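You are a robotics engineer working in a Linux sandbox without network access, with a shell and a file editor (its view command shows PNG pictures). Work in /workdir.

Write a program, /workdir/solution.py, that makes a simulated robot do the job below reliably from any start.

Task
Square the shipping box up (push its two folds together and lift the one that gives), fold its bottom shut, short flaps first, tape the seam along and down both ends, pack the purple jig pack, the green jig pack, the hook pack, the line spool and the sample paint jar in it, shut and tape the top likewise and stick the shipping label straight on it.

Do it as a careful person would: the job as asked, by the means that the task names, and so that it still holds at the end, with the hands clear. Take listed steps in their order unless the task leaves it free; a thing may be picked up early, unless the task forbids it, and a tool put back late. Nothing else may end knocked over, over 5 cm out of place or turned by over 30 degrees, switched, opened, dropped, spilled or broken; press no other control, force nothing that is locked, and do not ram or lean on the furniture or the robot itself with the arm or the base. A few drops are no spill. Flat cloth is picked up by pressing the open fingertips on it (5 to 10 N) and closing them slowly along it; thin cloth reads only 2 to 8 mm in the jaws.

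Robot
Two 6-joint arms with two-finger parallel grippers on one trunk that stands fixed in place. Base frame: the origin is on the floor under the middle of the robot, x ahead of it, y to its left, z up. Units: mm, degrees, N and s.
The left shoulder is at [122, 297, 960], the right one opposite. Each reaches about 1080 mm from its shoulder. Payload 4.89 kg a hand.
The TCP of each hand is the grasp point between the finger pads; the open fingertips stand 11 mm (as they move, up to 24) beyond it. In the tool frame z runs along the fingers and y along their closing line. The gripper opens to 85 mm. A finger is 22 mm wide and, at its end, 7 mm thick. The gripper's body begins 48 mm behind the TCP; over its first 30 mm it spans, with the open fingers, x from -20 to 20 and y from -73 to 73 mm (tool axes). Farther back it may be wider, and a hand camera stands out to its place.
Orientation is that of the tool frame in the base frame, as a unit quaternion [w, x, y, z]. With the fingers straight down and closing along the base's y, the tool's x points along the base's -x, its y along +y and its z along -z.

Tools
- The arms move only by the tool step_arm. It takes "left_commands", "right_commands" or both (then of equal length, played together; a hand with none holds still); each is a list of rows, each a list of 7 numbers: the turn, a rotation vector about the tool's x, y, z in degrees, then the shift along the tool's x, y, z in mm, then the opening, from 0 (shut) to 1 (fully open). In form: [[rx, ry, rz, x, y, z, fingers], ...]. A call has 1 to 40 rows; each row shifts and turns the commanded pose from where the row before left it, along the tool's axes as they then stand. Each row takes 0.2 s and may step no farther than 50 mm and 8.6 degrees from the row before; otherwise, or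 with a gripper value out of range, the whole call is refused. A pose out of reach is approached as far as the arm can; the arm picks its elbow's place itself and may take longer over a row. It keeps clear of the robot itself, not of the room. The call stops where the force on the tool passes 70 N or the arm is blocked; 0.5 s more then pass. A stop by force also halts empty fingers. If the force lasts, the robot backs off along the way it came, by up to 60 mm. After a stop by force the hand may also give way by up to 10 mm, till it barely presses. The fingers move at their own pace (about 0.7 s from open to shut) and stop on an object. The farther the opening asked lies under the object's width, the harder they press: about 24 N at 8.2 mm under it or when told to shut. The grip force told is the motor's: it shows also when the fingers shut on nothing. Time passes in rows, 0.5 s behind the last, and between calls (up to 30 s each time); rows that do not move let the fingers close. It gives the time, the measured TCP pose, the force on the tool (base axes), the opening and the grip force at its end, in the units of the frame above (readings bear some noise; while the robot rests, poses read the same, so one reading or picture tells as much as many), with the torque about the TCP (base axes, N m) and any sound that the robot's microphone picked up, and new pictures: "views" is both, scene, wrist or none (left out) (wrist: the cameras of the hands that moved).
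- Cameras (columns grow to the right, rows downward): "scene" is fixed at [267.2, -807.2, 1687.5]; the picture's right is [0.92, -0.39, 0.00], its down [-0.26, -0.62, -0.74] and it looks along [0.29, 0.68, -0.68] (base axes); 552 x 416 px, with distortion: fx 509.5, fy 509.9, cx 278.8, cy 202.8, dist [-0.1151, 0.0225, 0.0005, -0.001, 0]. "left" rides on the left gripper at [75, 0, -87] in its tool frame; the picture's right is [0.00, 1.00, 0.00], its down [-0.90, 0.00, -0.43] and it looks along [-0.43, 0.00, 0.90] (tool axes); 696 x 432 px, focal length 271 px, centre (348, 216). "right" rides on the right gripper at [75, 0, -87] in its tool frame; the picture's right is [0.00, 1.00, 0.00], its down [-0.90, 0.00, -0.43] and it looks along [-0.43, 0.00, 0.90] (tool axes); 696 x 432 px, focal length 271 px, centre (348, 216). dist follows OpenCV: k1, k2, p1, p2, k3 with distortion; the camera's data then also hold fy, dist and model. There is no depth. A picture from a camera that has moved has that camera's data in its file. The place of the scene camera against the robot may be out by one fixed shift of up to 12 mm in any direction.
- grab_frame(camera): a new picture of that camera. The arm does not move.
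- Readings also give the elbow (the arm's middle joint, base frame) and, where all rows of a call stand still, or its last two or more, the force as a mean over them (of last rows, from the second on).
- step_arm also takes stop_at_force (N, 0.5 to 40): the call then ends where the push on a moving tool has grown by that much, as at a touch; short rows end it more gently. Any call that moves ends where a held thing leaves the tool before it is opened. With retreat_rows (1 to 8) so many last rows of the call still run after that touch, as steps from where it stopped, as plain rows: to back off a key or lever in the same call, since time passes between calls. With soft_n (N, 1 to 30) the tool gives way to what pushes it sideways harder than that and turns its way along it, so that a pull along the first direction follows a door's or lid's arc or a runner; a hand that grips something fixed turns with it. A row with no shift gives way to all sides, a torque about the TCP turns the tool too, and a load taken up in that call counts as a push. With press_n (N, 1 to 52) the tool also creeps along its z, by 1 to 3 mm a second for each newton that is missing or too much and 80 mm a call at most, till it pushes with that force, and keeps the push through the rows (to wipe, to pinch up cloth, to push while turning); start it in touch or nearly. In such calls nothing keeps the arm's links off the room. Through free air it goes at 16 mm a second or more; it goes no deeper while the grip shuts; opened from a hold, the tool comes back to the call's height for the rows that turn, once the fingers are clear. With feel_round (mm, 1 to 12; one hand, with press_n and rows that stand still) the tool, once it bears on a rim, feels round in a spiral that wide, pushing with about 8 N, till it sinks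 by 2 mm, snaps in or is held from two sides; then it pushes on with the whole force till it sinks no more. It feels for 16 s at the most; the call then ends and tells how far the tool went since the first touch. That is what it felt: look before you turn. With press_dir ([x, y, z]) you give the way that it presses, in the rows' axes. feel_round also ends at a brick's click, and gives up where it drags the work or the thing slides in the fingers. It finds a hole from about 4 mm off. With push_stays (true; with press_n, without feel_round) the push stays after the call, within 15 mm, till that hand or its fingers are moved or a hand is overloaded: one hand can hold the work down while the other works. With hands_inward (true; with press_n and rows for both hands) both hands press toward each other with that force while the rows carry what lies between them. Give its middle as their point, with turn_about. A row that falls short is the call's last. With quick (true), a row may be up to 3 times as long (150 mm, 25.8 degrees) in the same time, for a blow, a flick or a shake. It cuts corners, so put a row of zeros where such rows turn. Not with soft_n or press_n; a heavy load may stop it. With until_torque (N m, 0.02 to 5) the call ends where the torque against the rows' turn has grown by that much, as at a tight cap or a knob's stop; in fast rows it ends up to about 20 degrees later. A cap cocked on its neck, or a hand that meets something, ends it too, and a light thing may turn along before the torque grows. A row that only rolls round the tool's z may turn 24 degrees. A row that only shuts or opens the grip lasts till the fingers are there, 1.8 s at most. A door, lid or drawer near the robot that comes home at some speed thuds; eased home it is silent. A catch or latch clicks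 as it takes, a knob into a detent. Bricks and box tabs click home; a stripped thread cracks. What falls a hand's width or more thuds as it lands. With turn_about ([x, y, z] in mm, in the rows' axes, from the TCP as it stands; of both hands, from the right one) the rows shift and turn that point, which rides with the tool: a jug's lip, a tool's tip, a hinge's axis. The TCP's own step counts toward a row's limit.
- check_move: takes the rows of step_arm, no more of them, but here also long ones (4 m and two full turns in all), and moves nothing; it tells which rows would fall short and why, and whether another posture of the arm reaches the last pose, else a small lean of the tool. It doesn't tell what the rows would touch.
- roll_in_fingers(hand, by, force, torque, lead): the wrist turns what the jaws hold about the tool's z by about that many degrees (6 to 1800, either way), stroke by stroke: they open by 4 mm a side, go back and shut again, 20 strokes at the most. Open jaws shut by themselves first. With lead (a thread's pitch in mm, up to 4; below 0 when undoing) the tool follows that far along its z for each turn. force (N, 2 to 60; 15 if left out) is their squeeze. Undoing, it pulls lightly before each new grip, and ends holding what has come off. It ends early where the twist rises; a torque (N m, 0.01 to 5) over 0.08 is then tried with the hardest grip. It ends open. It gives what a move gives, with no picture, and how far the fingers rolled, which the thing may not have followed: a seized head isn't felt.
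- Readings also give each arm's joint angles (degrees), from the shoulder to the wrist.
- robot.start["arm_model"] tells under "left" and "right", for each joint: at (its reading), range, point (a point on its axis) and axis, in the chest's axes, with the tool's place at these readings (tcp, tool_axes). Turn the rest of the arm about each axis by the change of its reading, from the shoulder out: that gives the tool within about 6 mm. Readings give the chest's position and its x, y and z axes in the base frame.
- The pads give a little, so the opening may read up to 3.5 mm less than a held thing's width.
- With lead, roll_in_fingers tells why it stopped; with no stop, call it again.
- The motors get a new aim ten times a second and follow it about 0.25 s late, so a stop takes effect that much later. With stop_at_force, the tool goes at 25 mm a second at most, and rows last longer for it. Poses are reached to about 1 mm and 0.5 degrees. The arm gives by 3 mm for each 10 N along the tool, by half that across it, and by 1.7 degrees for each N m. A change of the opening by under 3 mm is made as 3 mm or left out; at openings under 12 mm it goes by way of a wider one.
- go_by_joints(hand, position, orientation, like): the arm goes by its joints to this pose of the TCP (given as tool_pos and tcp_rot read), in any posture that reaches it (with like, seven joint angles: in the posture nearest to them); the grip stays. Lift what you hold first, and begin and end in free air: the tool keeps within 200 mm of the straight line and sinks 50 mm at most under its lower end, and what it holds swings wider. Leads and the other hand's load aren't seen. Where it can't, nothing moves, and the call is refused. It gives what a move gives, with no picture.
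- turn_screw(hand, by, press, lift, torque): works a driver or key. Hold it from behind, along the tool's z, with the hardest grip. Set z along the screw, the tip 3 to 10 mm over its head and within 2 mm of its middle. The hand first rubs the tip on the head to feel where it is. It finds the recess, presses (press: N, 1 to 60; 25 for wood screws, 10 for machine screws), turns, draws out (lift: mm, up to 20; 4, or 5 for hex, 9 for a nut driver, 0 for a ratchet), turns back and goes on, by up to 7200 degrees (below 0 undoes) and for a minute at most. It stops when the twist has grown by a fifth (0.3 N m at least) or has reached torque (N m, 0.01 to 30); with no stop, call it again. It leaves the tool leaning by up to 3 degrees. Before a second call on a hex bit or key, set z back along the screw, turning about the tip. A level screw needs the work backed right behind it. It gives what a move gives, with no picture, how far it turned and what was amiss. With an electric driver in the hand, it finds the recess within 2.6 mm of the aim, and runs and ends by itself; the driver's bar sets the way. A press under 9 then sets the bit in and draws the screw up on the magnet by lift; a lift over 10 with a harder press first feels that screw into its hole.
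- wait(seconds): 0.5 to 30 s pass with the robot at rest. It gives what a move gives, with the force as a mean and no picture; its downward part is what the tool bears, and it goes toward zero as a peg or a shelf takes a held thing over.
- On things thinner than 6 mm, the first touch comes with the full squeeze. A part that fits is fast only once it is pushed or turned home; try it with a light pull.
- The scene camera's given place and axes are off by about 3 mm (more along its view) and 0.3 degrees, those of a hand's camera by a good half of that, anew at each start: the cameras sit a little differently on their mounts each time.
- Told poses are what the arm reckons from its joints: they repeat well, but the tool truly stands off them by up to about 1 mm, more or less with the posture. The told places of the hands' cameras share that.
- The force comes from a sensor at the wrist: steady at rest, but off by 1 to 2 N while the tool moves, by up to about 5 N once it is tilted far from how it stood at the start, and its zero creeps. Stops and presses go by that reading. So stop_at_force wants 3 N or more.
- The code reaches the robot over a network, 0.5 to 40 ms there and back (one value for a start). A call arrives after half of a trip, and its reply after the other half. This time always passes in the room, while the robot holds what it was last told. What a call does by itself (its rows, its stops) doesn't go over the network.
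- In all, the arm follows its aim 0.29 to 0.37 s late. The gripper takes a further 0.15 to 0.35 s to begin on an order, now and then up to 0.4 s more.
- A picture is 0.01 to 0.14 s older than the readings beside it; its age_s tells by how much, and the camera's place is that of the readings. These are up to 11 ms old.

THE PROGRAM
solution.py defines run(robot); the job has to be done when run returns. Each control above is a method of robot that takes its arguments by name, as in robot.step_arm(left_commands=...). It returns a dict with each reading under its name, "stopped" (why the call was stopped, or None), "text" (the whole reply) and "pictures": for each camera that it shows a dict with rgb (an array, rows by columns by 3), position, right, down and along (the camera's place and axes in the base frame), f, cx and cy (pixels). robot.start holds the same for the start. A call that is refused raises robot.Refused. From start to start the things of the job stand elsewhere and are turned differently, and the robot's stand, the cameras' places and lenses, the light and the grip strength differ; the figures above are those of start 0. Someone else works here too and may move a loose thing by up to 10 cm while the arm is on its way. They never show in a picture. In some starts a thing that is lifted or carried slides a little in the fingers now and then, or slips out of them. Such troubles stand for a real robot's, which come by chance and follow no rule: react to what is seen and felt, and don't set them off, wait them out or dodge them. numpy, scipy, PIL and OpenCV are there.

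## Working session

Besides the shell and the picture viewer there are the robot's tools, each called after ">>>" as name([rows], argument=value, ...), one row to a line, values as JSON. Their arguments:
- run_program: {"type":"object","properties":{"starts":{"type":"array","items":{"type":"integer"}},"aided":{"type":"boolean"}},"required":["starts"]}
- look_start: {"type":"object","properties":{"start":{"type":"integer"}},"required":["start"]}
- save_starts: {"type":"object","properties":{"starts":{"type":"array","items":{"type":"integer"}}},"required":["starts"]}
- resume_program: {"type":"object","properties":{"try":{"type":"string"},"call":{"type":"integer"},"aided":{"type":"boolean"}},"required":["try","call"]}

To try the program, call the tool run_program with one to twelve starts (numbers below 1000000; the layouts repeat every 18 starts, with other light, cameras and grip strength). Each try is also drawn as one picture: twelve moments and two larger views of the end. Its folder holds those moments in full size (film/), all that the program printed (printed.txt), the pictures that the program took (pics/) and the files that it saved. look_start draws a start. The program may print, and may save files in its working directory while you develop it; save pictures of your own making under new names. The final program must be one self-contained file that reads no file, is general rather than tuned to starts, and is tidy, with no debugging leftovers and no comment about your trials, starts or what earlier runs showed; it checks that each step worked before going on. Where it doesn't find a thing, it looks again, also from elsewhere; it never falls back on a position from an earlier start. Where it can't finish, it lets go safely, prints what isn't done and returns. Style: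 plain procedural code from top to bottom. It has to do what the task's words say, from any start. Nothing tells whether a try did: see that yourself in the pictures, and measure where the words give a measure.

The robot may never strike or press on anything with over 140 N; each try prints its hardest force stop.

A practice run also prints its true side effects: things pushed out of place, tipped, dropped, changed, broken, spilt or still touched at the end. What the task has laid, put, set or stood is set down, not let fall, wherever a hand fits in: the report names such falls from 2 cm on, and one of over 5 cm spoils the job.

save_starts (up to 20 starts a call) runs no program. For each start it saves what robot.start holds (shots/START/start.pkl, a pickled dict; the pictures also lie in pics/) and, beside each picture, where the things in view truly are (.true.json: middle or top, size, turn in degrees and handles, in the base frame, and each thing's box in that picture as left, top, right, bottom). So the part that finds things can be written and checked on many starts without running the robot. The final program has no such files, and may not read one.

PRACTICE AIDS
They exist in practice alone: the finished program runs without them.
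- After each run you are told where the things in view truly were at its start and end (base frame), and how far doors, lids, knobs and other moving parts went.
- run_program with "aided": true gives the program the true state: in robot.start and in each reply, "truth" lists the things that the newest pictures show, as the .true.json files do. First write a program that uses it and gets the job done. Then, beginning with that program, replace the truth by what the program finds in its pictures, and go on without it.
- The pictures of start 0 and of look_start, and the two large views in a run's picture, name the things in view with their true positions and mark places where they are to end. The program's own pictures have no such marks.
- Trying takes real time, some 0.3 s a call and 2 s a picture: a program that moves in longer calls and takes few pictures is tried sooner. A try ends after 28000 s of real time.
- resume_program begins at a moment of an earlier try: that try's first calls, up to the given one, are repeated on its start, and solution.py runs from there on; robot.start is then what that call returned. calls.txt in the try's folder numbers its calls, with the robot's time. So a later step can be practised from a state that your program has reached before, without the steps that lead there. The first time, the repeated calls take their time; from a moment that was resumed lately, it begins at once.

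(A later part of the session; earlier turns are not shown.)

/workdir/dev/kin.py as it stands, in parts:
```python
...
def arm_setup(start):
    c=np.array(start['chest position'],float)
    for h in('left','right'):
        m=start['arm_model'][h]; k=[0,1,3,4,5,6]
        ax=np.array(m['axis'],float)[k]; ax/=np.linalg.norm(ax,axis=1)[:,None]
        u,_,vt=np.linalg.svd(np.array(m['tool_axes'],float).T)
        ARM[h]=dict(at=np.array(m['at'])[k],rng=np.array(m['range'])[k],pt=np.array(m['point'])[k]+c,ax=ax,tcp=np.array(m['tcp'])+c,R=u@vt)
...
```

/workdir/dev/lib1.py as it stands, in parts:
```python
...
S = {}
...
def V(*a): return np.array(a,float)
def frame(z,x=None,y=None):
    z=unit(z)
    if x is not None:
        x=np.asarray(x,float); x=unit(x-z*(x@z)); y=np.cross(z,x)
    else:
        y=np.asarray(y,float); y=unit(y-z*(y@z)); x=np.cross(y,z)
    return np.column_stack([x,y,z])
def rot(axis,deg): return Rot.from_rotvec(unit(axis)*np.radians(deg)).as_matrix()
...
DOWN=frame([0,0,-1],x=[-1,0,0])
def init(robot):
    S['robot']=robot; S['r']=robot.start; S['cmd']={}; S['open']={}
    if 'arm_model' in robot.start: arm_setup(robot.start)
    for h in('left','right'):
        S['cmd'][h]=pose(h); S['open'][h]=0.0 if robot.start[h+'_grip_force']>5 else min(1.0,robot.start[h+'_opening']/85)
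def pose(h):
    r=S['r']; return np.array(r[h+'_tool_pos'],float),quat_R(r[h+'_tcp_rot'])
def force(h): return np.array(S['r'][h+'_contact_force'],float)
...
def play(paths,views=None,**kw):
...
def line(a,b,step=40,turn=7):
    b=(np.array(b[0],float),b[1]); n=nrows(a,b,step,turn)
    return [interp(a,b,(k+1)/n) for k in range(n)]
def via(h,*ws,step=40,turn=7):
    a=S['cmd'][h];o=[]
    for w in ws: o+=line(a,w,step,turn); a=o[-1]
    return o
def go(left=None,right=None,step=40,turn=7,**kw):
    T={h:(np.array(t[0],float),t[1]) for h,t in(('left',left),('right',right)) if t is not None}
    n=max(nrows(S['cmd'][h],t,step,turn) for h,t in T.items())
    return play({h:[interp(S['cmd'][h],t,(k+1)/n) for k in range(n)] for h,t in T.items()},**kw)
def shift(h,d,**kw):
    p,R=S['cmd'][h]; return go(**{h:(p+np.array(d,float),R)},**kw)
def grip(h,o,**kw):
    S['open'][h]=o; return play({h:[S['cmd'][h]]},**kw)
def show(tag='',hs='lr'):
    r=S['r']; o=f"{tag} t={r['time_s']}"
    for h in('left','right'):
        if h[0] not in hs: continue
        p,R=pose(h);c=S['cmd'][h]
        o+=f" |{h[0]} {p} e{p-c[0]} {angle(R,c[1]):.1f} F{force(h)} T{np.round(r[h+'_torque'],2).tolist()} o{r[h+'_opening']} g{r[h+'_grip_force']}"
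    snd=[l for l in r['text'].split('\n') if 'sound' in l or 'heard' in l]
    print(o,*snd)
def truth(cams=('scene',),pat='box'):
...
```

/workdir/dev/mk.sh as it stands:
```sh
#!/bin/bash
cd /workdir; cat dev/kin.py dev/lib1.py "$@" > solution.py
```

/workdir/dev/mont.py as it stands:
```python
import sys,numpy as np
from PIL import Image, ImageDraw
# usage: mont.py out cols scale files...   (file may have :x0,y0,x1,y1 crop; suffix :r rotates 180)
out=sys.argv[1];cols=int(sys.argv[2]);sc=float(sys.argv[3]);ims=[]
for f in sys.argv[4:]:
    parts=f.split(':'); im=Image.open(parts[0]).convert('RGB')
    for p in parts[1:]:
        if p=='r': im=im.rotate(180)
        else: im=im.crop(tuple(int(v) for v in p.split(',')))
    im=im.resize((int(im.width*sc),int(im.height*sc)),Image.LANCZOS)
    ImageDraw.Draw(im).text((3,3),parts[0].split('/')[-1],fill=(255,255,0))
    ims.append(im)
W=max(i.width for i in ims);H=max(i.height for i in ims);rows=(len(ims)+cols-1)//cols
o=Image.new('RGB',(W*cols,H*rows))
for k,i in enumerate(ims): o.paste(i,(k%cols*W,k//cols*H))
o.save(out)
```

>>> run_program(starts=[0], aided=true)

```text
start 0: the program ran to its end; ended at 43 s after 21 calls; force stops 0; side effects: wo gun is still touched; picture: runs/010_start0/film.png
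truly, at the start (base frame, mm): shipping box middle [774.0, 290.0, 742.0], turned -90.0 degrees; jig pack middle [697.0, 589.0, 754.0], turned 168.0 degrees; shipping box inside top [734.0, 290.0, 833.0], turned -90.0 degrees; jig pack middle [698.0, 499.0, 754.0], turned -4.0 degrees; hook pack middle [681.0, -78.0, 752.0], turned -58.0 degrees; line spool middle [656.0, -291.0, 752.0], turned 163.0 degrees; sample paint jar middle [837.0, 708.0, 767.0], turned 7.0 degrees; shipping label middle [909.0, 542.0, 815.0], turned -121.0 degrees; shipping box left bottom flap middle [687.0, 320.0, 749.0], turned to 0.0 degrees (shut 90.0, open 0.0); shipping box front bottom flap middle [683.0, 290.0, 742.0], turned to 0.0 degrees (shut 90.0, open 0.0); shipping box back bottom flap middle [683.0, 110.0, 752.0], turned to 0.0 degrees (shut 90.0, open 0.0); shipping box right bottom flap middle [687.0, 80.0, 745.0], turned to -0.0 degrees (shut 90.0, open 0.0); shipping box left wall middle [774.0, 320.0, 749.0], turned to 2.0 degrees (shut 90.0, open 0.0); label feeder middle [924.0, 533.0, 777.0], turned -121.0 degrees; shipping box right wall middle [774.0, 80.0, 745.0], turned to 2.0 degrees (shut 90.0, open 0.0); shipping box back wall middle [774.0, 110.0, 752.0], turned to 178.0 degrees (shut 90.0, open 0.0)
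truly, at the end (base frame, mm): jig pack middle [697.0, 589.0, 754.0], turned 168.0 degrees; shipping box inside top [734.0, 290.0, 833.0], turned -90.0 degrees; jig pack middle [698.0, 499.0, 754.0], turned -4.0 degrees; hook pack middle [681.0, -78.0, 752.0], turned -58.0 degrees; line spool middle [656.0, -291.0, 752.0], turned 163.0 degrees; sample paint jar middle [837.0, 708.0, 767.0], turned 7.0 degrees; shipping label middle [909.0, 542.0, 815.0], turned -121.0 degrees; red tape gun middle [597.0, -103.0, 1015.0], turned 0.0 degrees; shipping box right bottom flap middle [687.0, 80.0, 745.0], turned to -0.0 degrees (shut 90.0, open 0.0); shipping box back bottom flap middle [683.0, 110.0, 752.0], turned to 0.0 degrees (shut 90.0, open 0.0); shipping box right wall middle [774.0, 80.0, 745.0], turned to 2.0 degrees (shut 90.0, open 0.0); shipping box back wall middle [774.0, 110.0, 752.0], turned to 178.0 degrees (shut 90.0, open 0.0); shipping box right top flap middle [861.0, 80.0, 745.0], turned to -0.0 degrees (shut 90.0, open 0.0); shipping box back top flap middle [865.0, 110.0, 752.0], turned to 0.0 degrees (shut 90.0, open 0.0); shipping box front bottom flap middle [683.0, 290.0, 742.0], turned to 0.0 degrees (shut 90.0, open 0.0); shipping box left bottom flap middle [687.0, 320.0, 749.0], turned to 0.0 degrees (shut 90.0, open 0.0)
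truly, parts that move: shipping box left bottom flap turns from 90 (shut) to 0 (open) degrees: 0 at the start, 0 to 0 on the way, 0 at the end; shipping box front bottom flap turns from 90 (shut) to 0 (open) degrees: 0 at the start, 0 to 0 on the way, 0 at the end; shipping box back bottom flap turns from 90 (shut) to 0 (open) degrees: 0 at the start, 0 to 0 on the way, 0 at the end; shipping box right bottom flap turns from 90 (shut) to 0 (open) degrees: -0 at the start, -0 to -0 on the way, -0 at the end; shipping box left wall turns from 90 (shut) to 0 (open) degrees: 2 at the start, 2 to 2 on the way, 2 at the end; shipping box right wall turns from 90 (shut) to 0 (open) degrees: 2 at the start, 2 to 2 on the way, 2 at the end; shipping box back wall turns from 90 (shut) to 0 (open) degrees: 178 at the start, 178 to 178 on the way, 178 at the end; shipping box right top flap turns from 90 (shut) to 0 (open) degrees: -0 at the start, -0 to -0 on the way, -0 at the end
 t=6.4 |l [ 560.3  215.6 1106.4] e[0.3 0.3 0.1] 0.1 F[ 5.   1.5 -1.7] T[-0.18, -0.39, -0.6] o85.1 g0.1 |r [ 560.1  -60.3 1000.1] e[ 0.1 -0.3  0.1] 0.1 F[ 0.1  0.3 -0.4] T[-0.04, 0.01, -0.01] o85.1 g0.1
 t=11.5 |l [ 560.1  215.9 1106.4] e[0.1 0.6 0.1] 0.2 F[ 4.6  1.2 -1.5] T[-0.19, -0.35, -0.57] o85.1 g0.2 |r [ 560.1  -60.2 1000.2] e[ 0.1 -0.2  0.2] 0.1 F[0.  0.1 0.3] T[-0.02, 0.0, 0.0] o0.0 g19.0
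[10.9, 29.7, 0.0, 81.0, 110.8, 89.9, -159.1]
 t=23.5 |l [ 559.8  499.4 1100.5] e[-0.2 -0.6  0.5] 0.2 F[-0.2 -0.4  0.2] T[0.05, -0.03, 0.0] o85.1 g0.1 |r [ 855.8 -162.3  865.9] e[-0.1  0.  -1.1] 0.2 F[ 1.1  0.2 -0.2] T[-0.02, 0.03, -0.07] o51.2 g0.0
[12.3, 48.2, 0.0, 86.2, 178.0, 102.2, -167.6]
at t=26.1 |r [ 855.9 -162.1  766.2] e[ 0.   0.2 -0.8] 0.1 F[ 1.2  0.4 -0.2] T[-0.03, 0.07, -0.1] o51.2 g0.0
grip t=28.3 |r [ 855.8 -162.2  766.1] e[-0.1  0.1 -0.9] 0.2 F[ 0.2  0.5 -0.1] T[-0.02, 0.03, -0.11] o24.0 g23.2
lift t=30.2 |r [ 855.3 -162.5  825.7] e[-0.6 -0.2 -1.3] 0.3 F[ 1.1  0.6 -4.8] T[-0.1, 0.42, -0.13] o24.0 g22.9
   TRUTH red tape gun:[933.0, -152.0, 828.0] y-5 t0
up t=33.2 |r [ 620.2 -158.9  948.8] e[ 0.2 -0.9 -1.2] 0.3 F[ 1.9  0.7 -4.2] T[-0.09, 0.57, -0.13] o24.0 g23.2
   TRUTH red tape gun:[698.0, -149.0, 951.0] y-5 t0
side t=36.5 |r [ 520.6 -100.3  999. ] e[ 0.6 -0.3 -1. ] 0.3 F[ 0.6 -0.9 -5.1] T[0.13, 0.3, 0.07] o24.0 g23.3
   TRUTH red tape gun:[597.0, -102.0, 1015.0] y0 t90
[2.9, 39.1, 0.0, 136.8, 265.8, 47.9, -89.7]
 t=41.4 |l [ 609.9  104.5 1000.7] e[-0.1 -0.6 -0.1] 0.3 F[ 4.5  1.4 -0.8] T[-0.12, -0.32, -0.6] o85.1 g0.1 |r [ 520.4 -100.4  999. ] e[ 0.4 -0.4 -1. ] 0.3 F[ 0.4 -1.  -5.5] T[0.18, 0.24, 0.05] o24.0 g22.9
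RESYNC left 44.4 time_s: 42.9
 t=42.9 |l [689.2  17.3 994. ] e[0. 0. 0.] 0.0 F[ 5.   0.9 -1. ] T[-0.19, -0.34, -0.67] o85.1 g0.0 |r [ 520.6 -100.6  999. ] e[ 0.6 -0.6 -1. ] 0.3 F[ 0.6 -1.1 -5.5] T[0.17, 0.26, 0.1] o24.0 g22.4
   TRUTH red tape gun:[597.0, -103.0, 1015.0] y0 t90
{'name': 'red tape gun', 'centre': [597.0, -103.0, 1015.0], 'size': [307.0, 125.0, 58.0], 'yaw': 0.0, 'tilt': 90, 'foot_top_z': [950.0, 1079.0], 'handles': [[504.0, -103.0, 999.0]]}
```

```bash
cd /workdir; P=runs/010_start0/pics; python3 dev/mont.py /tmp/a.png 3 0.9 $(ls $P/*.png | grep -v 000_ | head -13)
```

```text
(no output)
```

View /tmp/a.png

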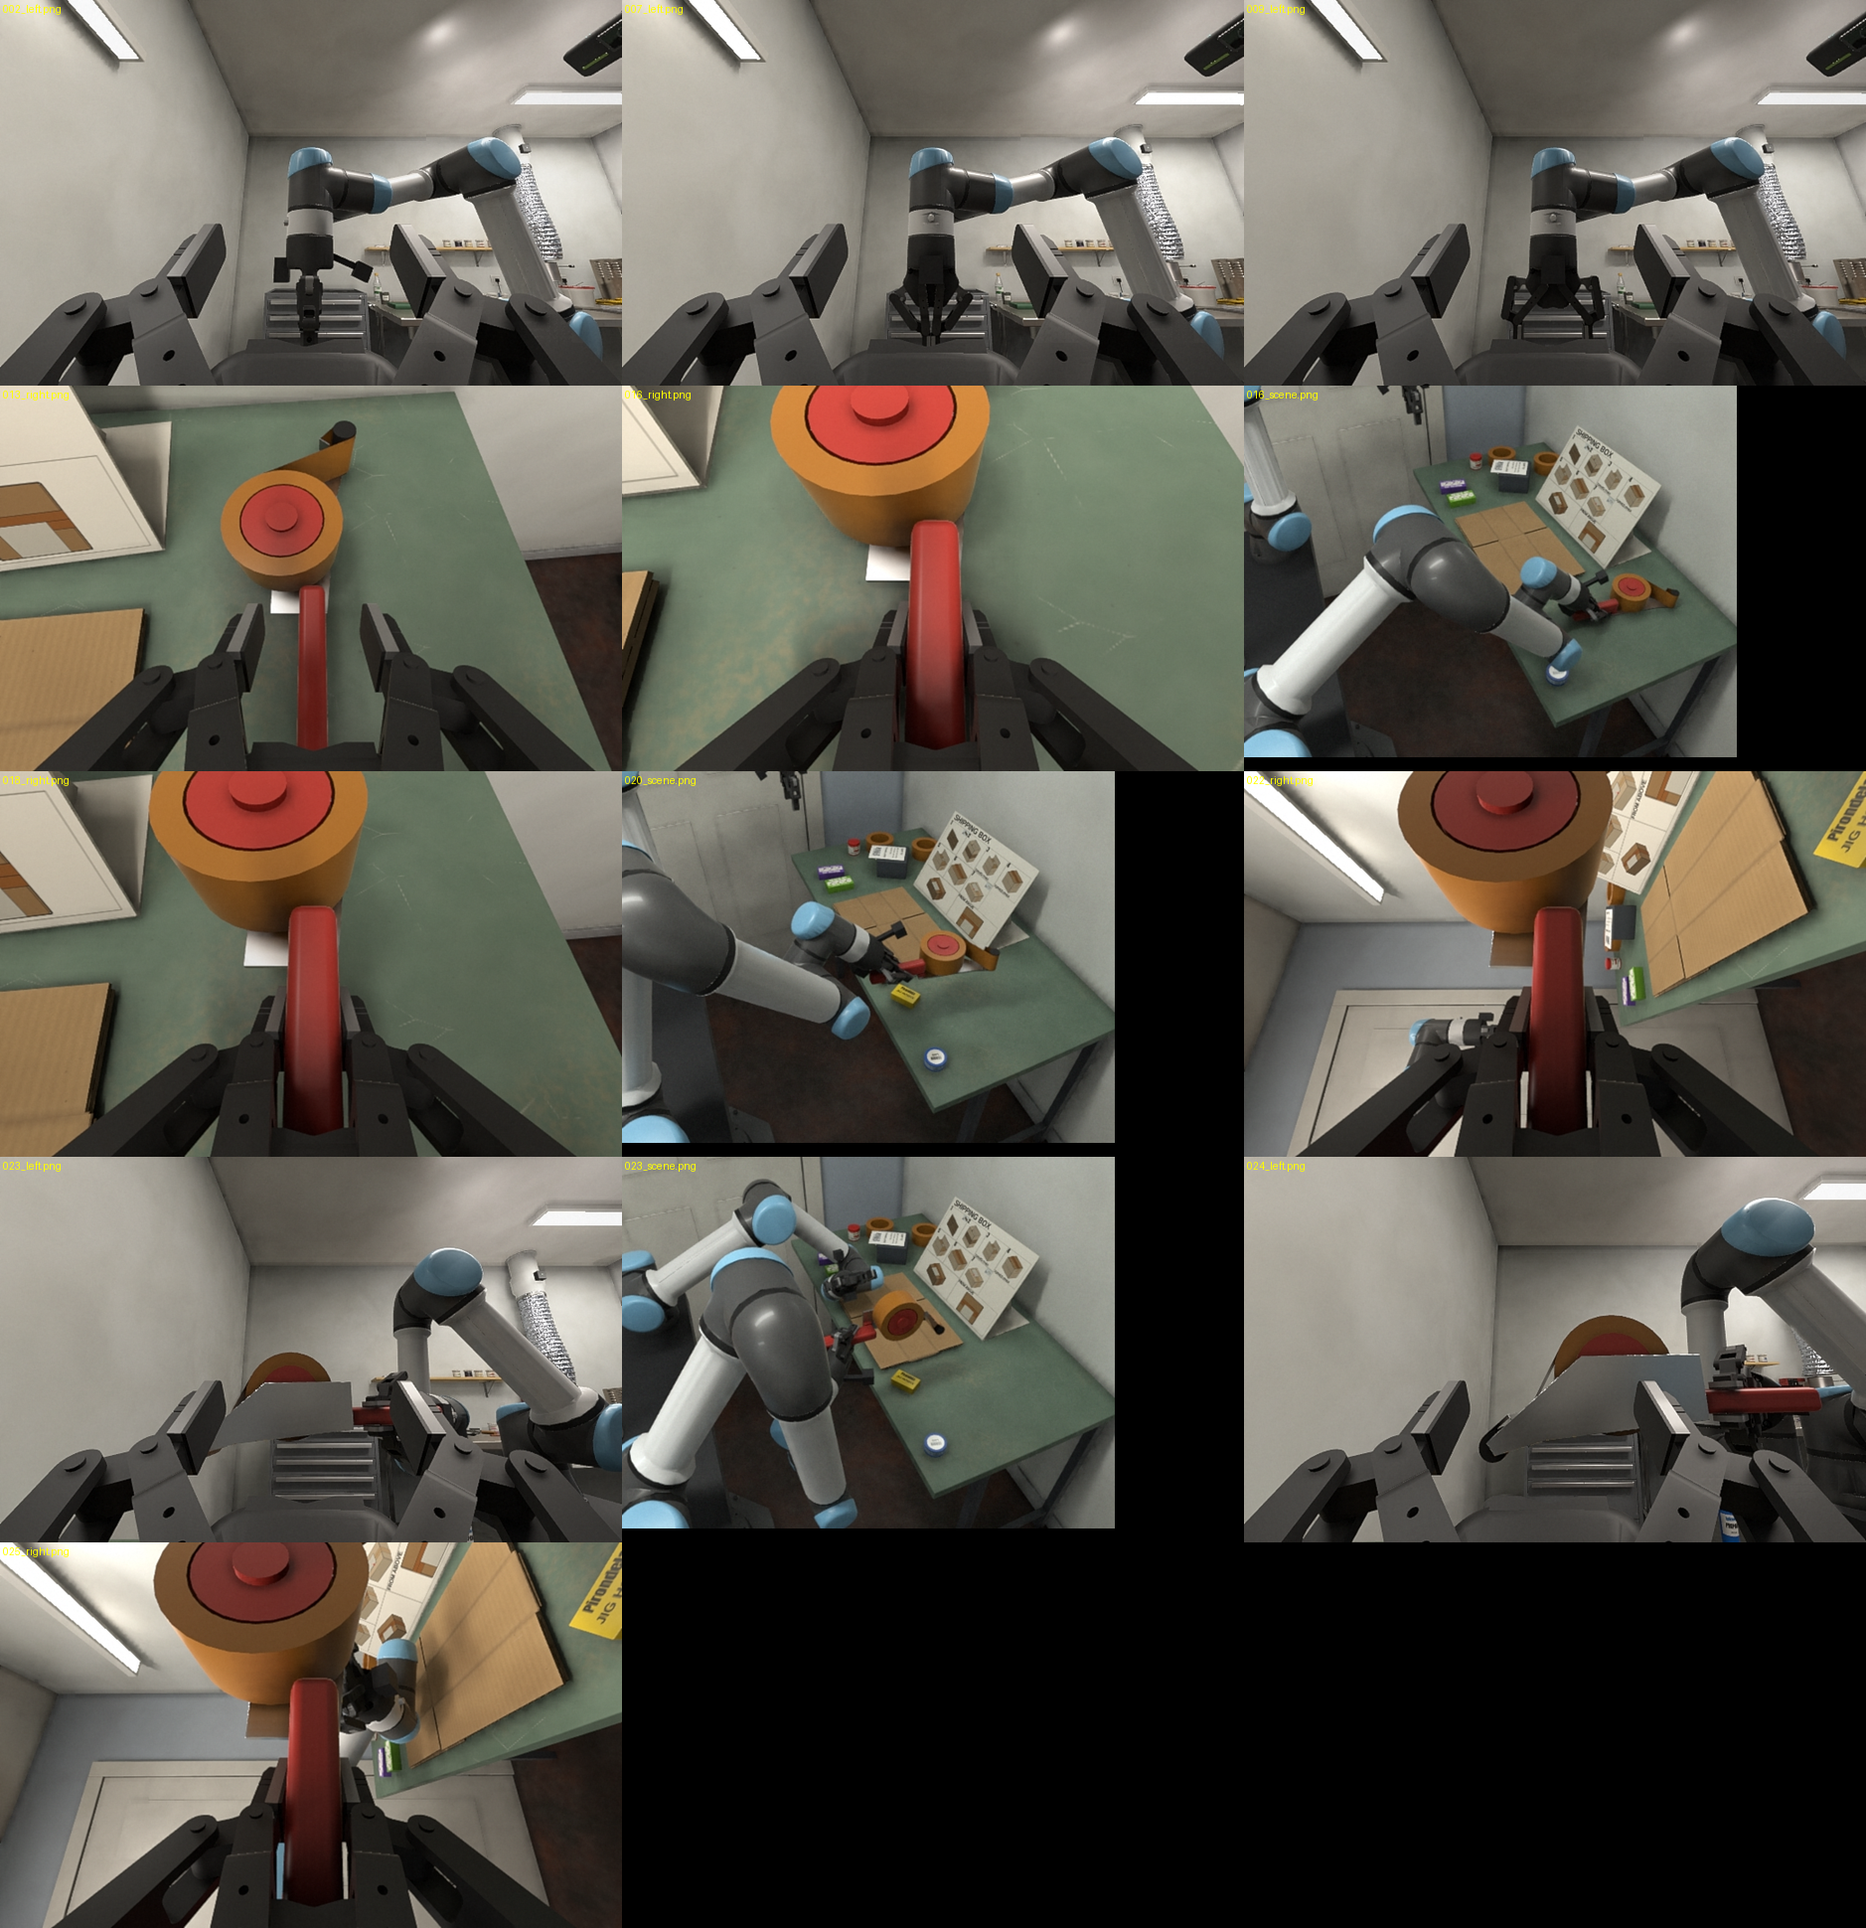

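```bash
cd /workdir; cat > dev/vz.py <<'E'
import numpy as np, json, cv2
from PIL import Image
def load(p):
    c=json.load(open(p.replace('.png','.json'))); c['rgb']=np.array(Image.open(p).convert('RGB'))
    for k in('position','right','down','along'): c[k]=np.array(c[k],float)
    return c
def proj(c,P):
    d=np.asarray(P,float)-c['position']; z=d@c['along']; x=d@c['right']/z; y=d@c['down']/z
    if 'dist' in c:
        k1,k2,p1,p2,k3=c['dist']; r=x*x+y*y; g=1+k1*r+k2*r*r+k3*r**3
        x,y=x*g+2*p1*x*y+p2*(r+2*x*x),y*g+p1*(r+2*y*y)+2*p2*x*y
    return np.stack([c['cx']+c['f']*x,c['cy']+c.get('fy',c['f'])*y],-1)
def rect(c,o,u,v,ur,vr,s=3,grid=20):
    U,Vv=np.meshgrid(np.arange(ur[0],ur[1],1/s),np.arange(vr[1],vr[0],-1/s))
    p=proj(c,np.array(o)+U[...,None]*np.array(u)+Vv[...,None]*np.array(v)).astype(np.float32)
    im=cv2.remap(c['rgb'],p[...,0]-0.5,p[...,1]-0.5,cv2.INTER_CUBIC)
    if grid:
        ov=im.copy()
        for a in range(int(np.ceil(ur[0]/grid))*grid,int(ur[1]),grid):
            x=int((a-ur[0])*s); cv2.line(ov,(x,0),(x,im.shape[0]),(0,255,255),1); cv2.putText(im,str(a),(x+1,10),0,0.33,(255,255,0),1);cv2.putText(ov,str(a),(x+1,10),0,0.33,(255,255,0),1)
        for a in range(int(np.ceil(vr[0]/grid))*grid,int(vr[1]),grid):
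            y=int((vr[1]-a)*s); cv2.line(ov,(0,y),(im.shape[1],y),(0,255,255),1); cv2.putText(im,str(a),(0,y-1),0,0.33,(255,255,0),1); cv2.putText(ov,str(a),(0,y-1),0,0.33,(255,255,0),1)
        im=(0.7*im+0.3*ov).astype(np.uint8)
    return im
def tile(ims,cols,out):
    H=max(i.shape[0] for i in ims);W=max(i.shape[1] for i in ims)
    o=np.zeros((H*((len(ims)+cols-1)//cols),W*cols,3),np.uint8)
    for k,i in enumerate(ims): o[k//cols*H:k//cols*H+i.shape[0],k%cols*W:k%cols*W+i.shape[1]]=i
    Image.fromarray(o).save(out)
E
cd dev; python3 - <<'E'
from vz import *
P='../runs/010_start0/pics/'
a=np.radians(-5);u=[np.cos(a),np.sin(a),0];v=[-np.sin(a),np.cos(a),0]
i1=rect(load(P+'013_right.png'),[933,-153,793],u,v,(-60,170),(-80,80),3.5,10)
i2=rect(load(P+'024_left.png'),[597,-103+29,1015],[1,0,0],[0,0,1],(-60,170),(-80,80),3.5,10)
i3=rect(load(P+'006_left.png'),[560,-60,1000],[-1,0,0],[0,0,1],(-120,200),(0,330),2,20)
i4=rect(load(P+'007_left.png'),[560,-60,1000],[-1,0,0],[0,0,1],(-120,200),(0,330),2,20)
tile([i1,i2,i3,i4],2,'/tmp/a.png')
E
```

```text
Traceback (most recent call last):
  File "<stdin>", line 6, in <module>
  File "/workdir/dev/vz.py", line 4, in load
    c=json.load(open(p.replace('.png','.json'))); c['rgb']=np.array(Image.open(p).convert('RGB'))
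                ~~~~^^^^^^^^^^^^^^^^^^^^^^^^^^^
FileNotFoundError: [Errno 2] No such file or directory: '../runs/010_start0/pics/006_left.json'
```

View /tmp/a.png

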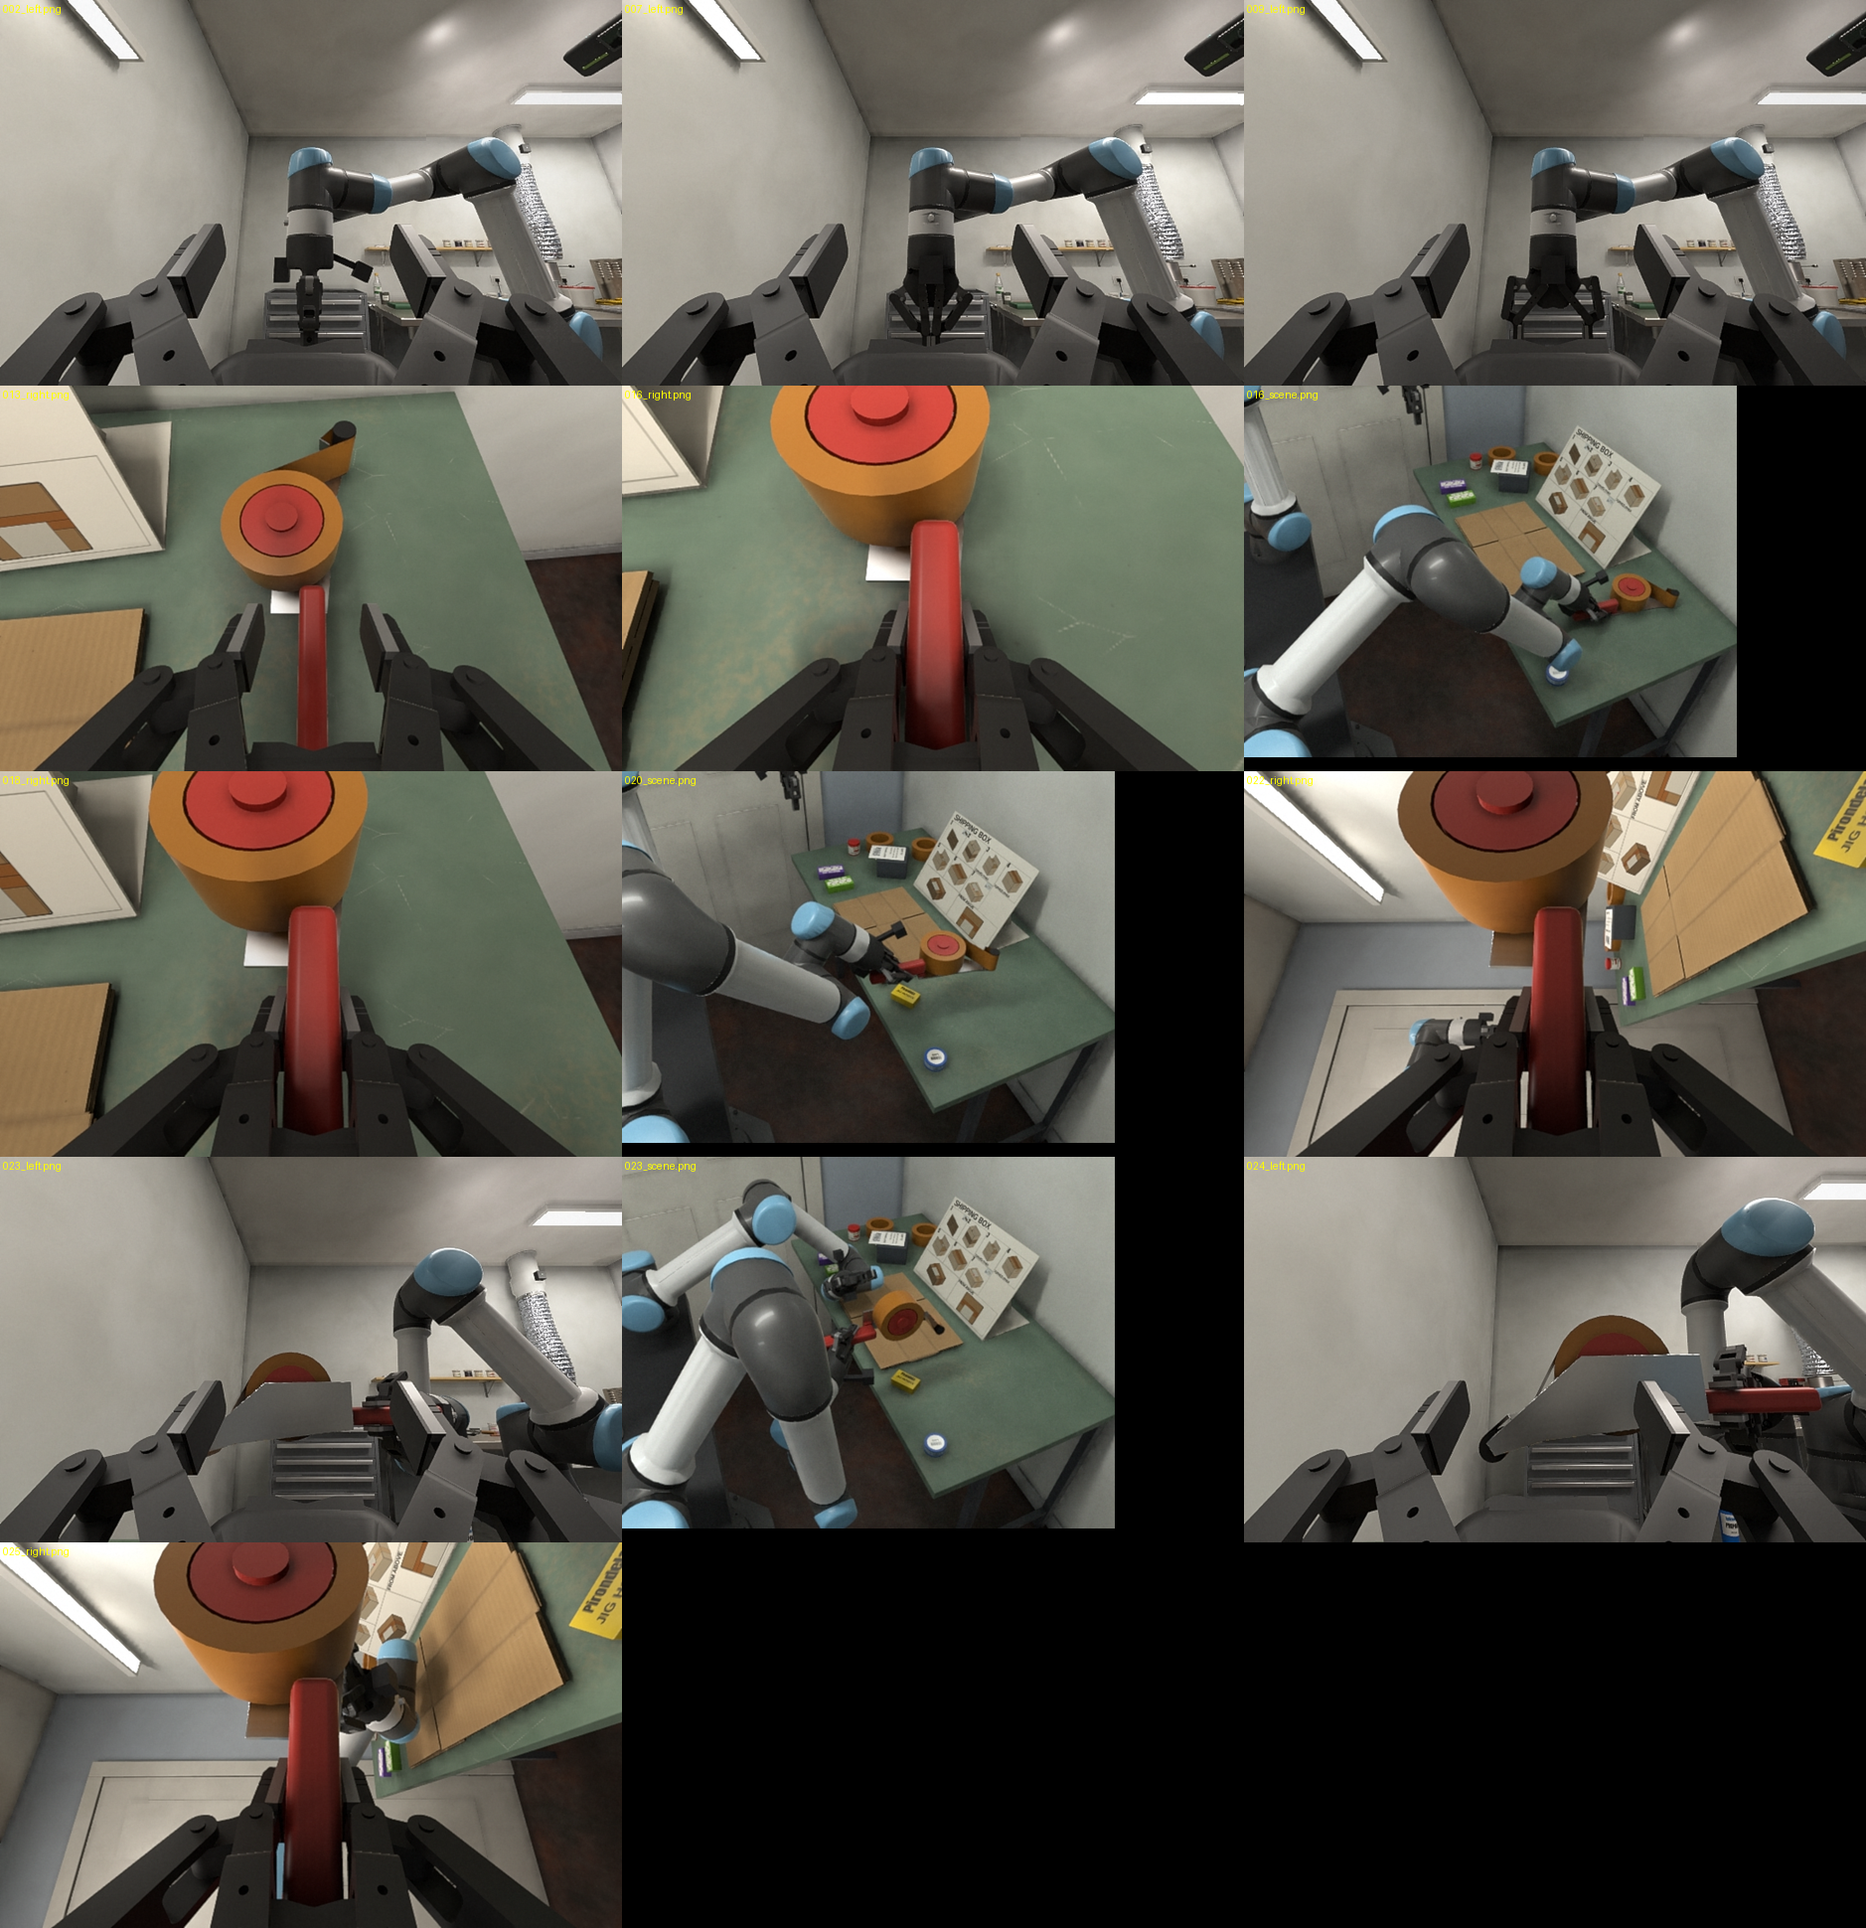

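```bash
cd /workdir/dev; rm -f /tmp/a.png; ls ../runs/010_start0/pics/00*_left.png; python3 - <<'E'
from vz import *
import glob
P='../runs/010_start0/pics/'
a=np.radians(-5);u=[np.cos(a),np.sin(a),0];v=[-np.sin(a),np.cos(a),0]
L=sorted(glob.glob(P+'00*_left.png'))
i1=rect(load(P+'013_right.png'),[933,-153,793],u,v,(-60,170),(-80,80),3,10)
i2=rect(load(P+'024_left.png'),[597,-103+29,1015],[1,0,0],[0,0,1],(-60,170),(-80,80),3,10)
i3=rect(load(L[1]),[560,-60,1000],[-1,0,0],[0,0,1],(-120,200),(60,300),2,20)
i4=rect(load(L[2]),[560,-60,1000],[-1,0,0],[0,0,1],(-120,200),(0,240),2,20)
tile([i1,i2,i3,i4],2,'/tmp/a.png')
E
```

```text
../runs/010_start0/pics/000_left.png
../runs/010_start0/pics/002_left.png
../runs/010_start0/pics/007_left.png
../runs/010_start0/pics/009_left.png
```

View /tmp/a.png

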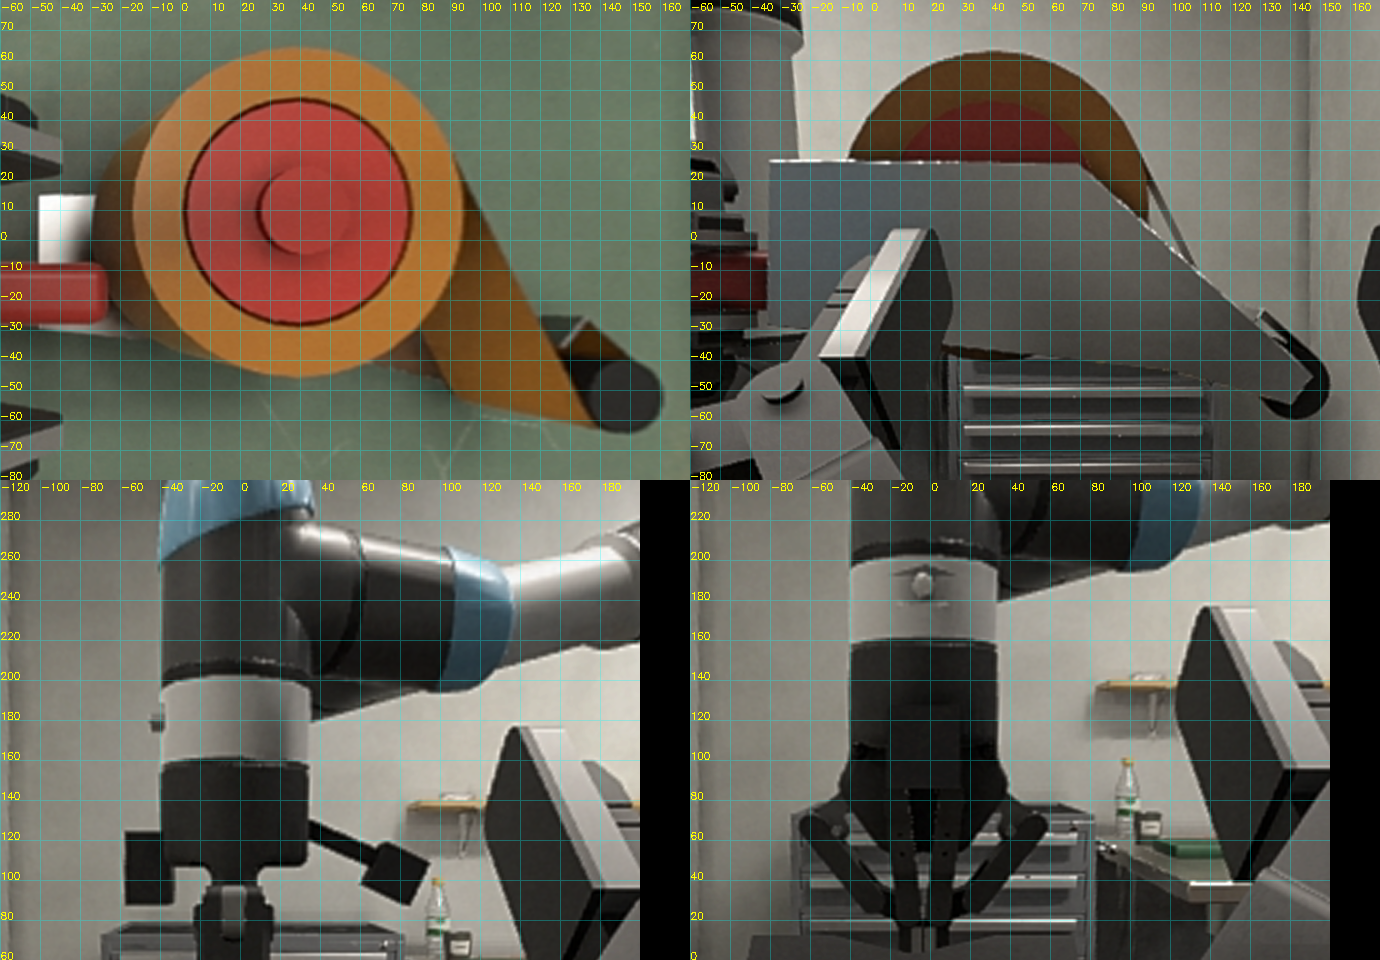

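```bash
cd /workdir
cat > dev/gun.py <<'E'
GRIP_R=frame([1,0,-1],x=[1,0,0]); GRIP_P=V(-76,-16,-2); ROLLER=V(142.5,-51.5,0)
def gun_pose(roller,G): return (np.array(roller,float)+G@(GRIP_P-ROLLER),G@GRIP_R)
def gun_frame(fwd,nrm,pitch):
    G=np.column_stack([fwd,nrm,np.cross(fwd,nrm)]); return G@rot(Z,-pitch)
def roller_now():
    p,R=pose('right'); return p+R@GRIP_R.T@(ROLLER-GRIP_P)
def take_gun(g,yaw):
    G=rot(Z,yaw); Rg=G@GRIP_R; P=g+G@GRIP_P
    go(right=([700,-160,1000],rot(Z,170)@DOWN))
    S['open']['right']=0.6
    play({'right':via('right',(P+V(0,0,100),Rg))+line((P+V(0,0,100),Rg),(P,Rg),15)})
    grip('right',0); show('grip','r')
    shift('right',[0,0,120],step=15)
E
cat > dev/e8.py <<'E'
def snap(tag):
    r=S['r']; print(tag,'t',r['time_s'],'roller',roller_now(),'F',force('right')-S['f0'],'T',np.round(np.array(r['right_torque'])-S['t0'],2).tolist(),'o',r['right_opening'],'FL',force('left'),*[l for l in r['text'].split('\n') if not l.startswith(('left','right','chest','time'))])
def run(robot):
    init(robot)
    take_gun(V(933,-153,769),-5)
    go(right=gun_pose([880,60,850],gun_frame(X,Z,50)),step=25); print(S['r']['right_joint angles'])
    S['open']['left']=0
    RL=rot(X,-30)@DOWN
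    go(left=([774,350,850],RL)); go(left=([774,350,779],RL)); shift('left',[0,0,-10],step=2); show()
    G=gun_frame(X,Z,50)
    go(right=gun_pose([880,60,775],G),step=15)
    S['f0']=force('right');S['t0']=np.array(S['r']['right_torque'])
    for z in (768,764,761,758,755):
        go(right=gun_pose([880,60,z],G),step=2); snap(z)
    truth(['right'],'gun|tape')
    for x in (870,850,820,790,760):
        go(right=gun_pose([x,60,755],G),step=5); snap(x)
    truth(['left','scene'],'gun|tape')
    for p in (70,90,105,120,130):
        go(right=gun_pose([760,60,755],gun_frame(X,Z,p)),step=20,turn=3); snap(p)
    truth(['left','scene'],'gun|tape')
    for z in (770,790,820,860):
        go(right=gun_pose([760,60,z],gun_frame(X,Z,130)),step=5,turn=3); snap(z)
    truth(['left','scene'],'gun|tape')
E
dev/mk.sh dev/gun.py dev/e8.py
```

```text
(no output)
```

>>> run_program(starts=[0], aided=true)

```text
start 0: the program ran to its end; ended at 49 s after 35 calls; force stops 0; side effects: wo carton left is still touched; picture: runs/011_start0/film.png
truly, at the start (base frame, mm): shipping box middle [774.0, 290.0, 742.0], turned -90.0 degrees; jig pack middle [697.0, 589.0, 754.0], turned 168.0 degrees; shipping box inside top [734.0, 290.0, 833.0], turned -90.0 degrees; jig pack middle [698.0, 499.0, 754.0], turned -4.0 degrees; hook pack middle [681.0, -78.0, 752.0], turned -58.0 degrees; line spool middle [656.0, -291.0, 752.0], turned 163.0 degrees; sample paint jar middle [837.0, 708.0, 767.0], turned 7.0 degrees; shipping label middle [909.0, 542.0, 815.0], turned -121.0 degrees; shipping box left bottom flap middle [687.0, 320.0, 749.0], turned to 0.0 degrees (shut 90.0, open 0.0); shipping box front bottom flap middle [683.0, 290.0, 742.0], turned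 to 0.0 degrees (shut 90.0, open 0.0); shipping box back bottom flap middle [683.0, 110.0, 752.0], turned to 0.0 degrees (shut 90.0, open 0.0); shipping box right bottom flap middle [687.0, 80.0, 745.0], turned to -0.0 degrees (shut 90.0, open 0.0); shipping box left wall middle [774.0, 320.0, 749.0], turned to 2.0 degrees (shut 90.0, open 0.0); label feeder middle [924.0, 533.0, 777.0], turned -121.0 degrees; shipping box right wall middle [774.0, 80.0, 745.0], turned to 2.0 degrees (shut 90.0, open 0.0); shipping box back wall middle [774.0, 110.0, 752.0], turned to 178.0 degrees (shut 90.0, open 0.0)
truly, at the end (base frame, mm): shipping box middle [774.0, 290.0, 742.0], turned -90.0 degrees; jig pack middle [697.0, 589.0, 754.0], turned 168.0 degrees; shipping box inside top [735.0, 290.0, 833.0], turned -90.0 degrees; jig pack middle [698.0, 499.0, 754.0], turned -4.0 degrees; hook pack middle [681.0, -78.0, 752.0], turned -58.0 degrees; line spool middle [656.0, -291.0, 752.0], turned 163.0 degrees; sample paint jar middle [837.0, 708.0, 767.0], turned 7.0 degrees; shipping label middle [909.0, 542.0, 815.0], turned -121.0 degrees; shipping box left wall middle [774.0, 320.0, 749.0], turned to 2.0 degrees (shut 90.0, open 0.0); shipping box left bottom flap middle [687.0, 320.0, 749.0], turned to 0.0 degrees (shut 90.0, open 0.0); shipping box left top flap middle [862.0, 320.0, 749.0], turned to 0.0 degrees (shut 90.0, open 0.0); shipping box front bottom flap middle [683.0, 290.0, 742.0], turned to 0.0 degrees (shut 90.0, open 0.0); shipping box front top flap middle [866.0, 290.0, 742.0], turned to 0.0 degrees (shut 90.0, open 0.0); shipping box back top flap middle [865.0, 110.0, 752.0], turned to 0.0 degrees (shut 90.0, open 0.0); shipping box back wall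 middle [774.0, 110.0, 752.0], turned to 178.0 degrees (shut 90.0, open 0.0); label feeder middle [924.0, 533.0, 777.0], turned -121.0 degrees
truly, parts that move: shipping box left bottom flap turns from 90 (shut) to 0 (open) degrees: 0 at the start, 0 to 0 on the way, 0 at the end; shipping box front bottom flap turns from 90 (shut) to 0 (open) degrees: 0 at the start, 0 to 0 on the way, 0 at the end; shipping box back bottom flap turns from 90 (shut) to 0 (open) degrees: 0 at the start, 0 to 0 on the way, 0 at the end; shipping box right bottom flap turns from 90 (shut) to 0 (open) degrees: -0 at the start, -0 to -0 on the way, -0 at the end; shipping box left wall turns from 90 (shut) to 0 (open) degrees: 2 at the start, 2 to 2 on the way, 2 at the end; shipping box right wall turns from 90 (shut) to 0 (open) degrees: 2 at the start, 2 to 2 on the way, 2 at the end; shipping box back wall turns from 90 (shut) to 0 (open) degrees: 178 at the start, 178 to 178 on the way, 178 at the end; shipping box right top flap turns from 90 (shut) to 0 (open) degrees: -0 at the start, -0 to -0 on the way, -0 at the end
tool; the commanded pose is now the measured one
[16.1, 37.4, 0.0, 83.7, 170.5, 56.6, -75.1]
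 t=21.8 |l [773.9 349.5 771.8] e[-0.1 -0.5  2.8] 0.2 F[-1.4 -1.1  5.4] T[0.03, 0.03, -0.05] o0.0 g19.2 |r [ 766.2   62.2 1039.8] e[-0.5  0.2 -0.4] 0.2 F[ 0.  -1.2 -0.7] T[0.17, -0.05, 0.04] o0.0 g19.6
768 t 24.9 roller [879.9  59.9 768.6] F [0.4 0.  0.4] T [-0.02, 0.05, 0.03] o 0.0 FL [-1.2 -1.1  5.1]
764 t 26.0 roller [879.9  59.7 763.9] F [ 0.  -0.5  0. ] T [0.05, 0.0, 0.02] o 0.0 FL [-1.  -1.3  5.3]
761 t 27.1 roller [879.7  59.6 761.5] F [-0.4 -0.6 -0.2] T [0.07, -0.04, 0.0] o 0.0 FL [-1.2 -1.6  5.3]
758 t 28.1 roller [879.6  59.6 757.9] F [ 0.  -0.6 -0.1] T [0.04, 0.0, 0.03] o 0.0 FL [-1.3 -1.3  5.4]
755 t 29.2 roller [879.5  59.7 755. ] F [0.4 0.  0.1] T [-0.02, 0.03, 0.03] o 0.0 FL [-1.2 -1.3  5.3]
   TRUTH 
870 t 30.3 roller [870.   60.2 755. ] F [ 0.5 -0.3 -0.1] T [0.04, 0.03, 0.07] o 0.0 FL [-0.9 -1.3  5.1]
850 t 31.8 roller [850.2  60.  755.8] F [ 0.4 -0.3  0. ] T [0.03, 0.03, 0.05] o 0.0 FL [-1.  -1.1  5. ]
820 t 33.7 roller [819.8  59.7 755.4] F [ 0.3  0.  -0.2] T [0.03, 0.01, 0.01] o 0.0 FL [-1.  -1.4  5.1]
790 t 35.5 roller [789.8  59.7 756.2] F [ 0.5 -0.6 -0.4] T [0.09, 0.02, 0.08] o 0.0 FL [-0.8 -1.   4.8]
760 t 37.4 roller [759.7  59.6 756.7] F [ 0.1  0.1 -0.4] T [0.05, -0.02, 0.0] o 0.0 FL [-1.  -1.5  5.2]
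   TRUTH 
70 t 39.5 roller [759.7  59.7 756.2] F [-0.4 -0.4 -0.3] T [0.07, -0.02, -0.04] o 0.0 FL [-1.  -1.1  5.4]
90 t 41.6 roller [759.7  60.4 755.9] F [-1.1 -0.7 -0.8] T [0.16, -0.03, -0.15] o 0.0 FL [-1.2 -1.4  5.7]
105 t 43.5 roller [759.6  59.7 756. ] F [-1.3 -0.6 -0.2] T [0.05, -0.01, -0.2] o 0.0 FL [-1.  -0.9  5.6]
RESYNC right 45.9 time_s: 44.6
120 t 44.6 roller [759.2  61.  754.5] F [-0.8 -0.8  0.6] T [0.0, 0.03, -0.15] o 0.0 FL [-1.3 -1.   5.5]
RESYNC right 83.4 time_s: 45.4
130 t 45.4 roller [758.9  60.5 753.7] F [-1.1 -1.1  0.5] T [0.06, 0.0, -0.2] o 0.0 FL [-0.7 -1.   5.6]
   TRUTH 
RESYNC right 74.6 time_s: 46.3
770 t 46.3 roller [756.8  59.5 753.3] F [-1.5 -0.8  0.2] T [0.07, -0.03, -0.24] o 0.0 FL [-0.8 -1.   5.8]
RESYNC right 67.8 time_s: 47.2
790 t 47.2 roller [756.6  59.2 752.8] F [-1.4 -0.8  0. ] T [0.08, -0.02, -0.24] o 0.0 FL [-0.5 -0.8  5.5]
RESYNC right 68.6 time_s: 48.1
820 t 48.1 roller [755.1  59.8 753.5] F [-1.5 -0.7 -0.1] T [0.07, -0.02, -0.24] o 0.0 FL [-0.8 -1.   5.4]
RESYNC right 87.0 time_s: 49.0
860 t 49.0 roller [754.8  59.6 754.5] F [-1.5 -0.8  0.2] T [0.05, -0.03, -0.26] o 0.0 FL [-0.7 -0.9  5.4]
   TRUTH
```

```bash
cd /workdir; head -5 runs/011_start0/printed.txt | cut -c1-300; python3 dev/mont.py /tmp/a.png 3 0.7 $(ls runs/011_start0/film/*.png | sed -n '3,8p')
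```

```text
grip t=11.3 |r [ 855.5 -162.4  767.4] e[-0.4 -0.1  0.4] 0.4 F[ 0.6  0.6 -0.2] T[-0.01, 0.14, -0.11] o23.0 g22.8
STOP stopped in row 7 (right hand): the held thing left the tool; the commanded pose is now the measured one
[16.1, 37.4, 0.0, 83.7, 170.5, 56.6, -75.1]
 t=21.8 |l [773.9 349.5 771.8] e[-0.1 -0.5  2.8] 0.2 F[-1.4 -1.1  5.4] T[0.03, 0.03, -0.05] o0.0 g19.2 |r [ 766.2   62.2 1039.8] e[-0.5  0.2 -0.4] 0.2 F[ 0.  -1.2 -0.7] T[0.17, -0.05, 0.04] o0.0 g19.6
768 t 24.9 roller [879.9  59.9 768.6] F [0.4 0.  0.4] T [-0.02, 0.05, 0.03] o 0.0 FL [-1.2 -1.1  5.1]
```

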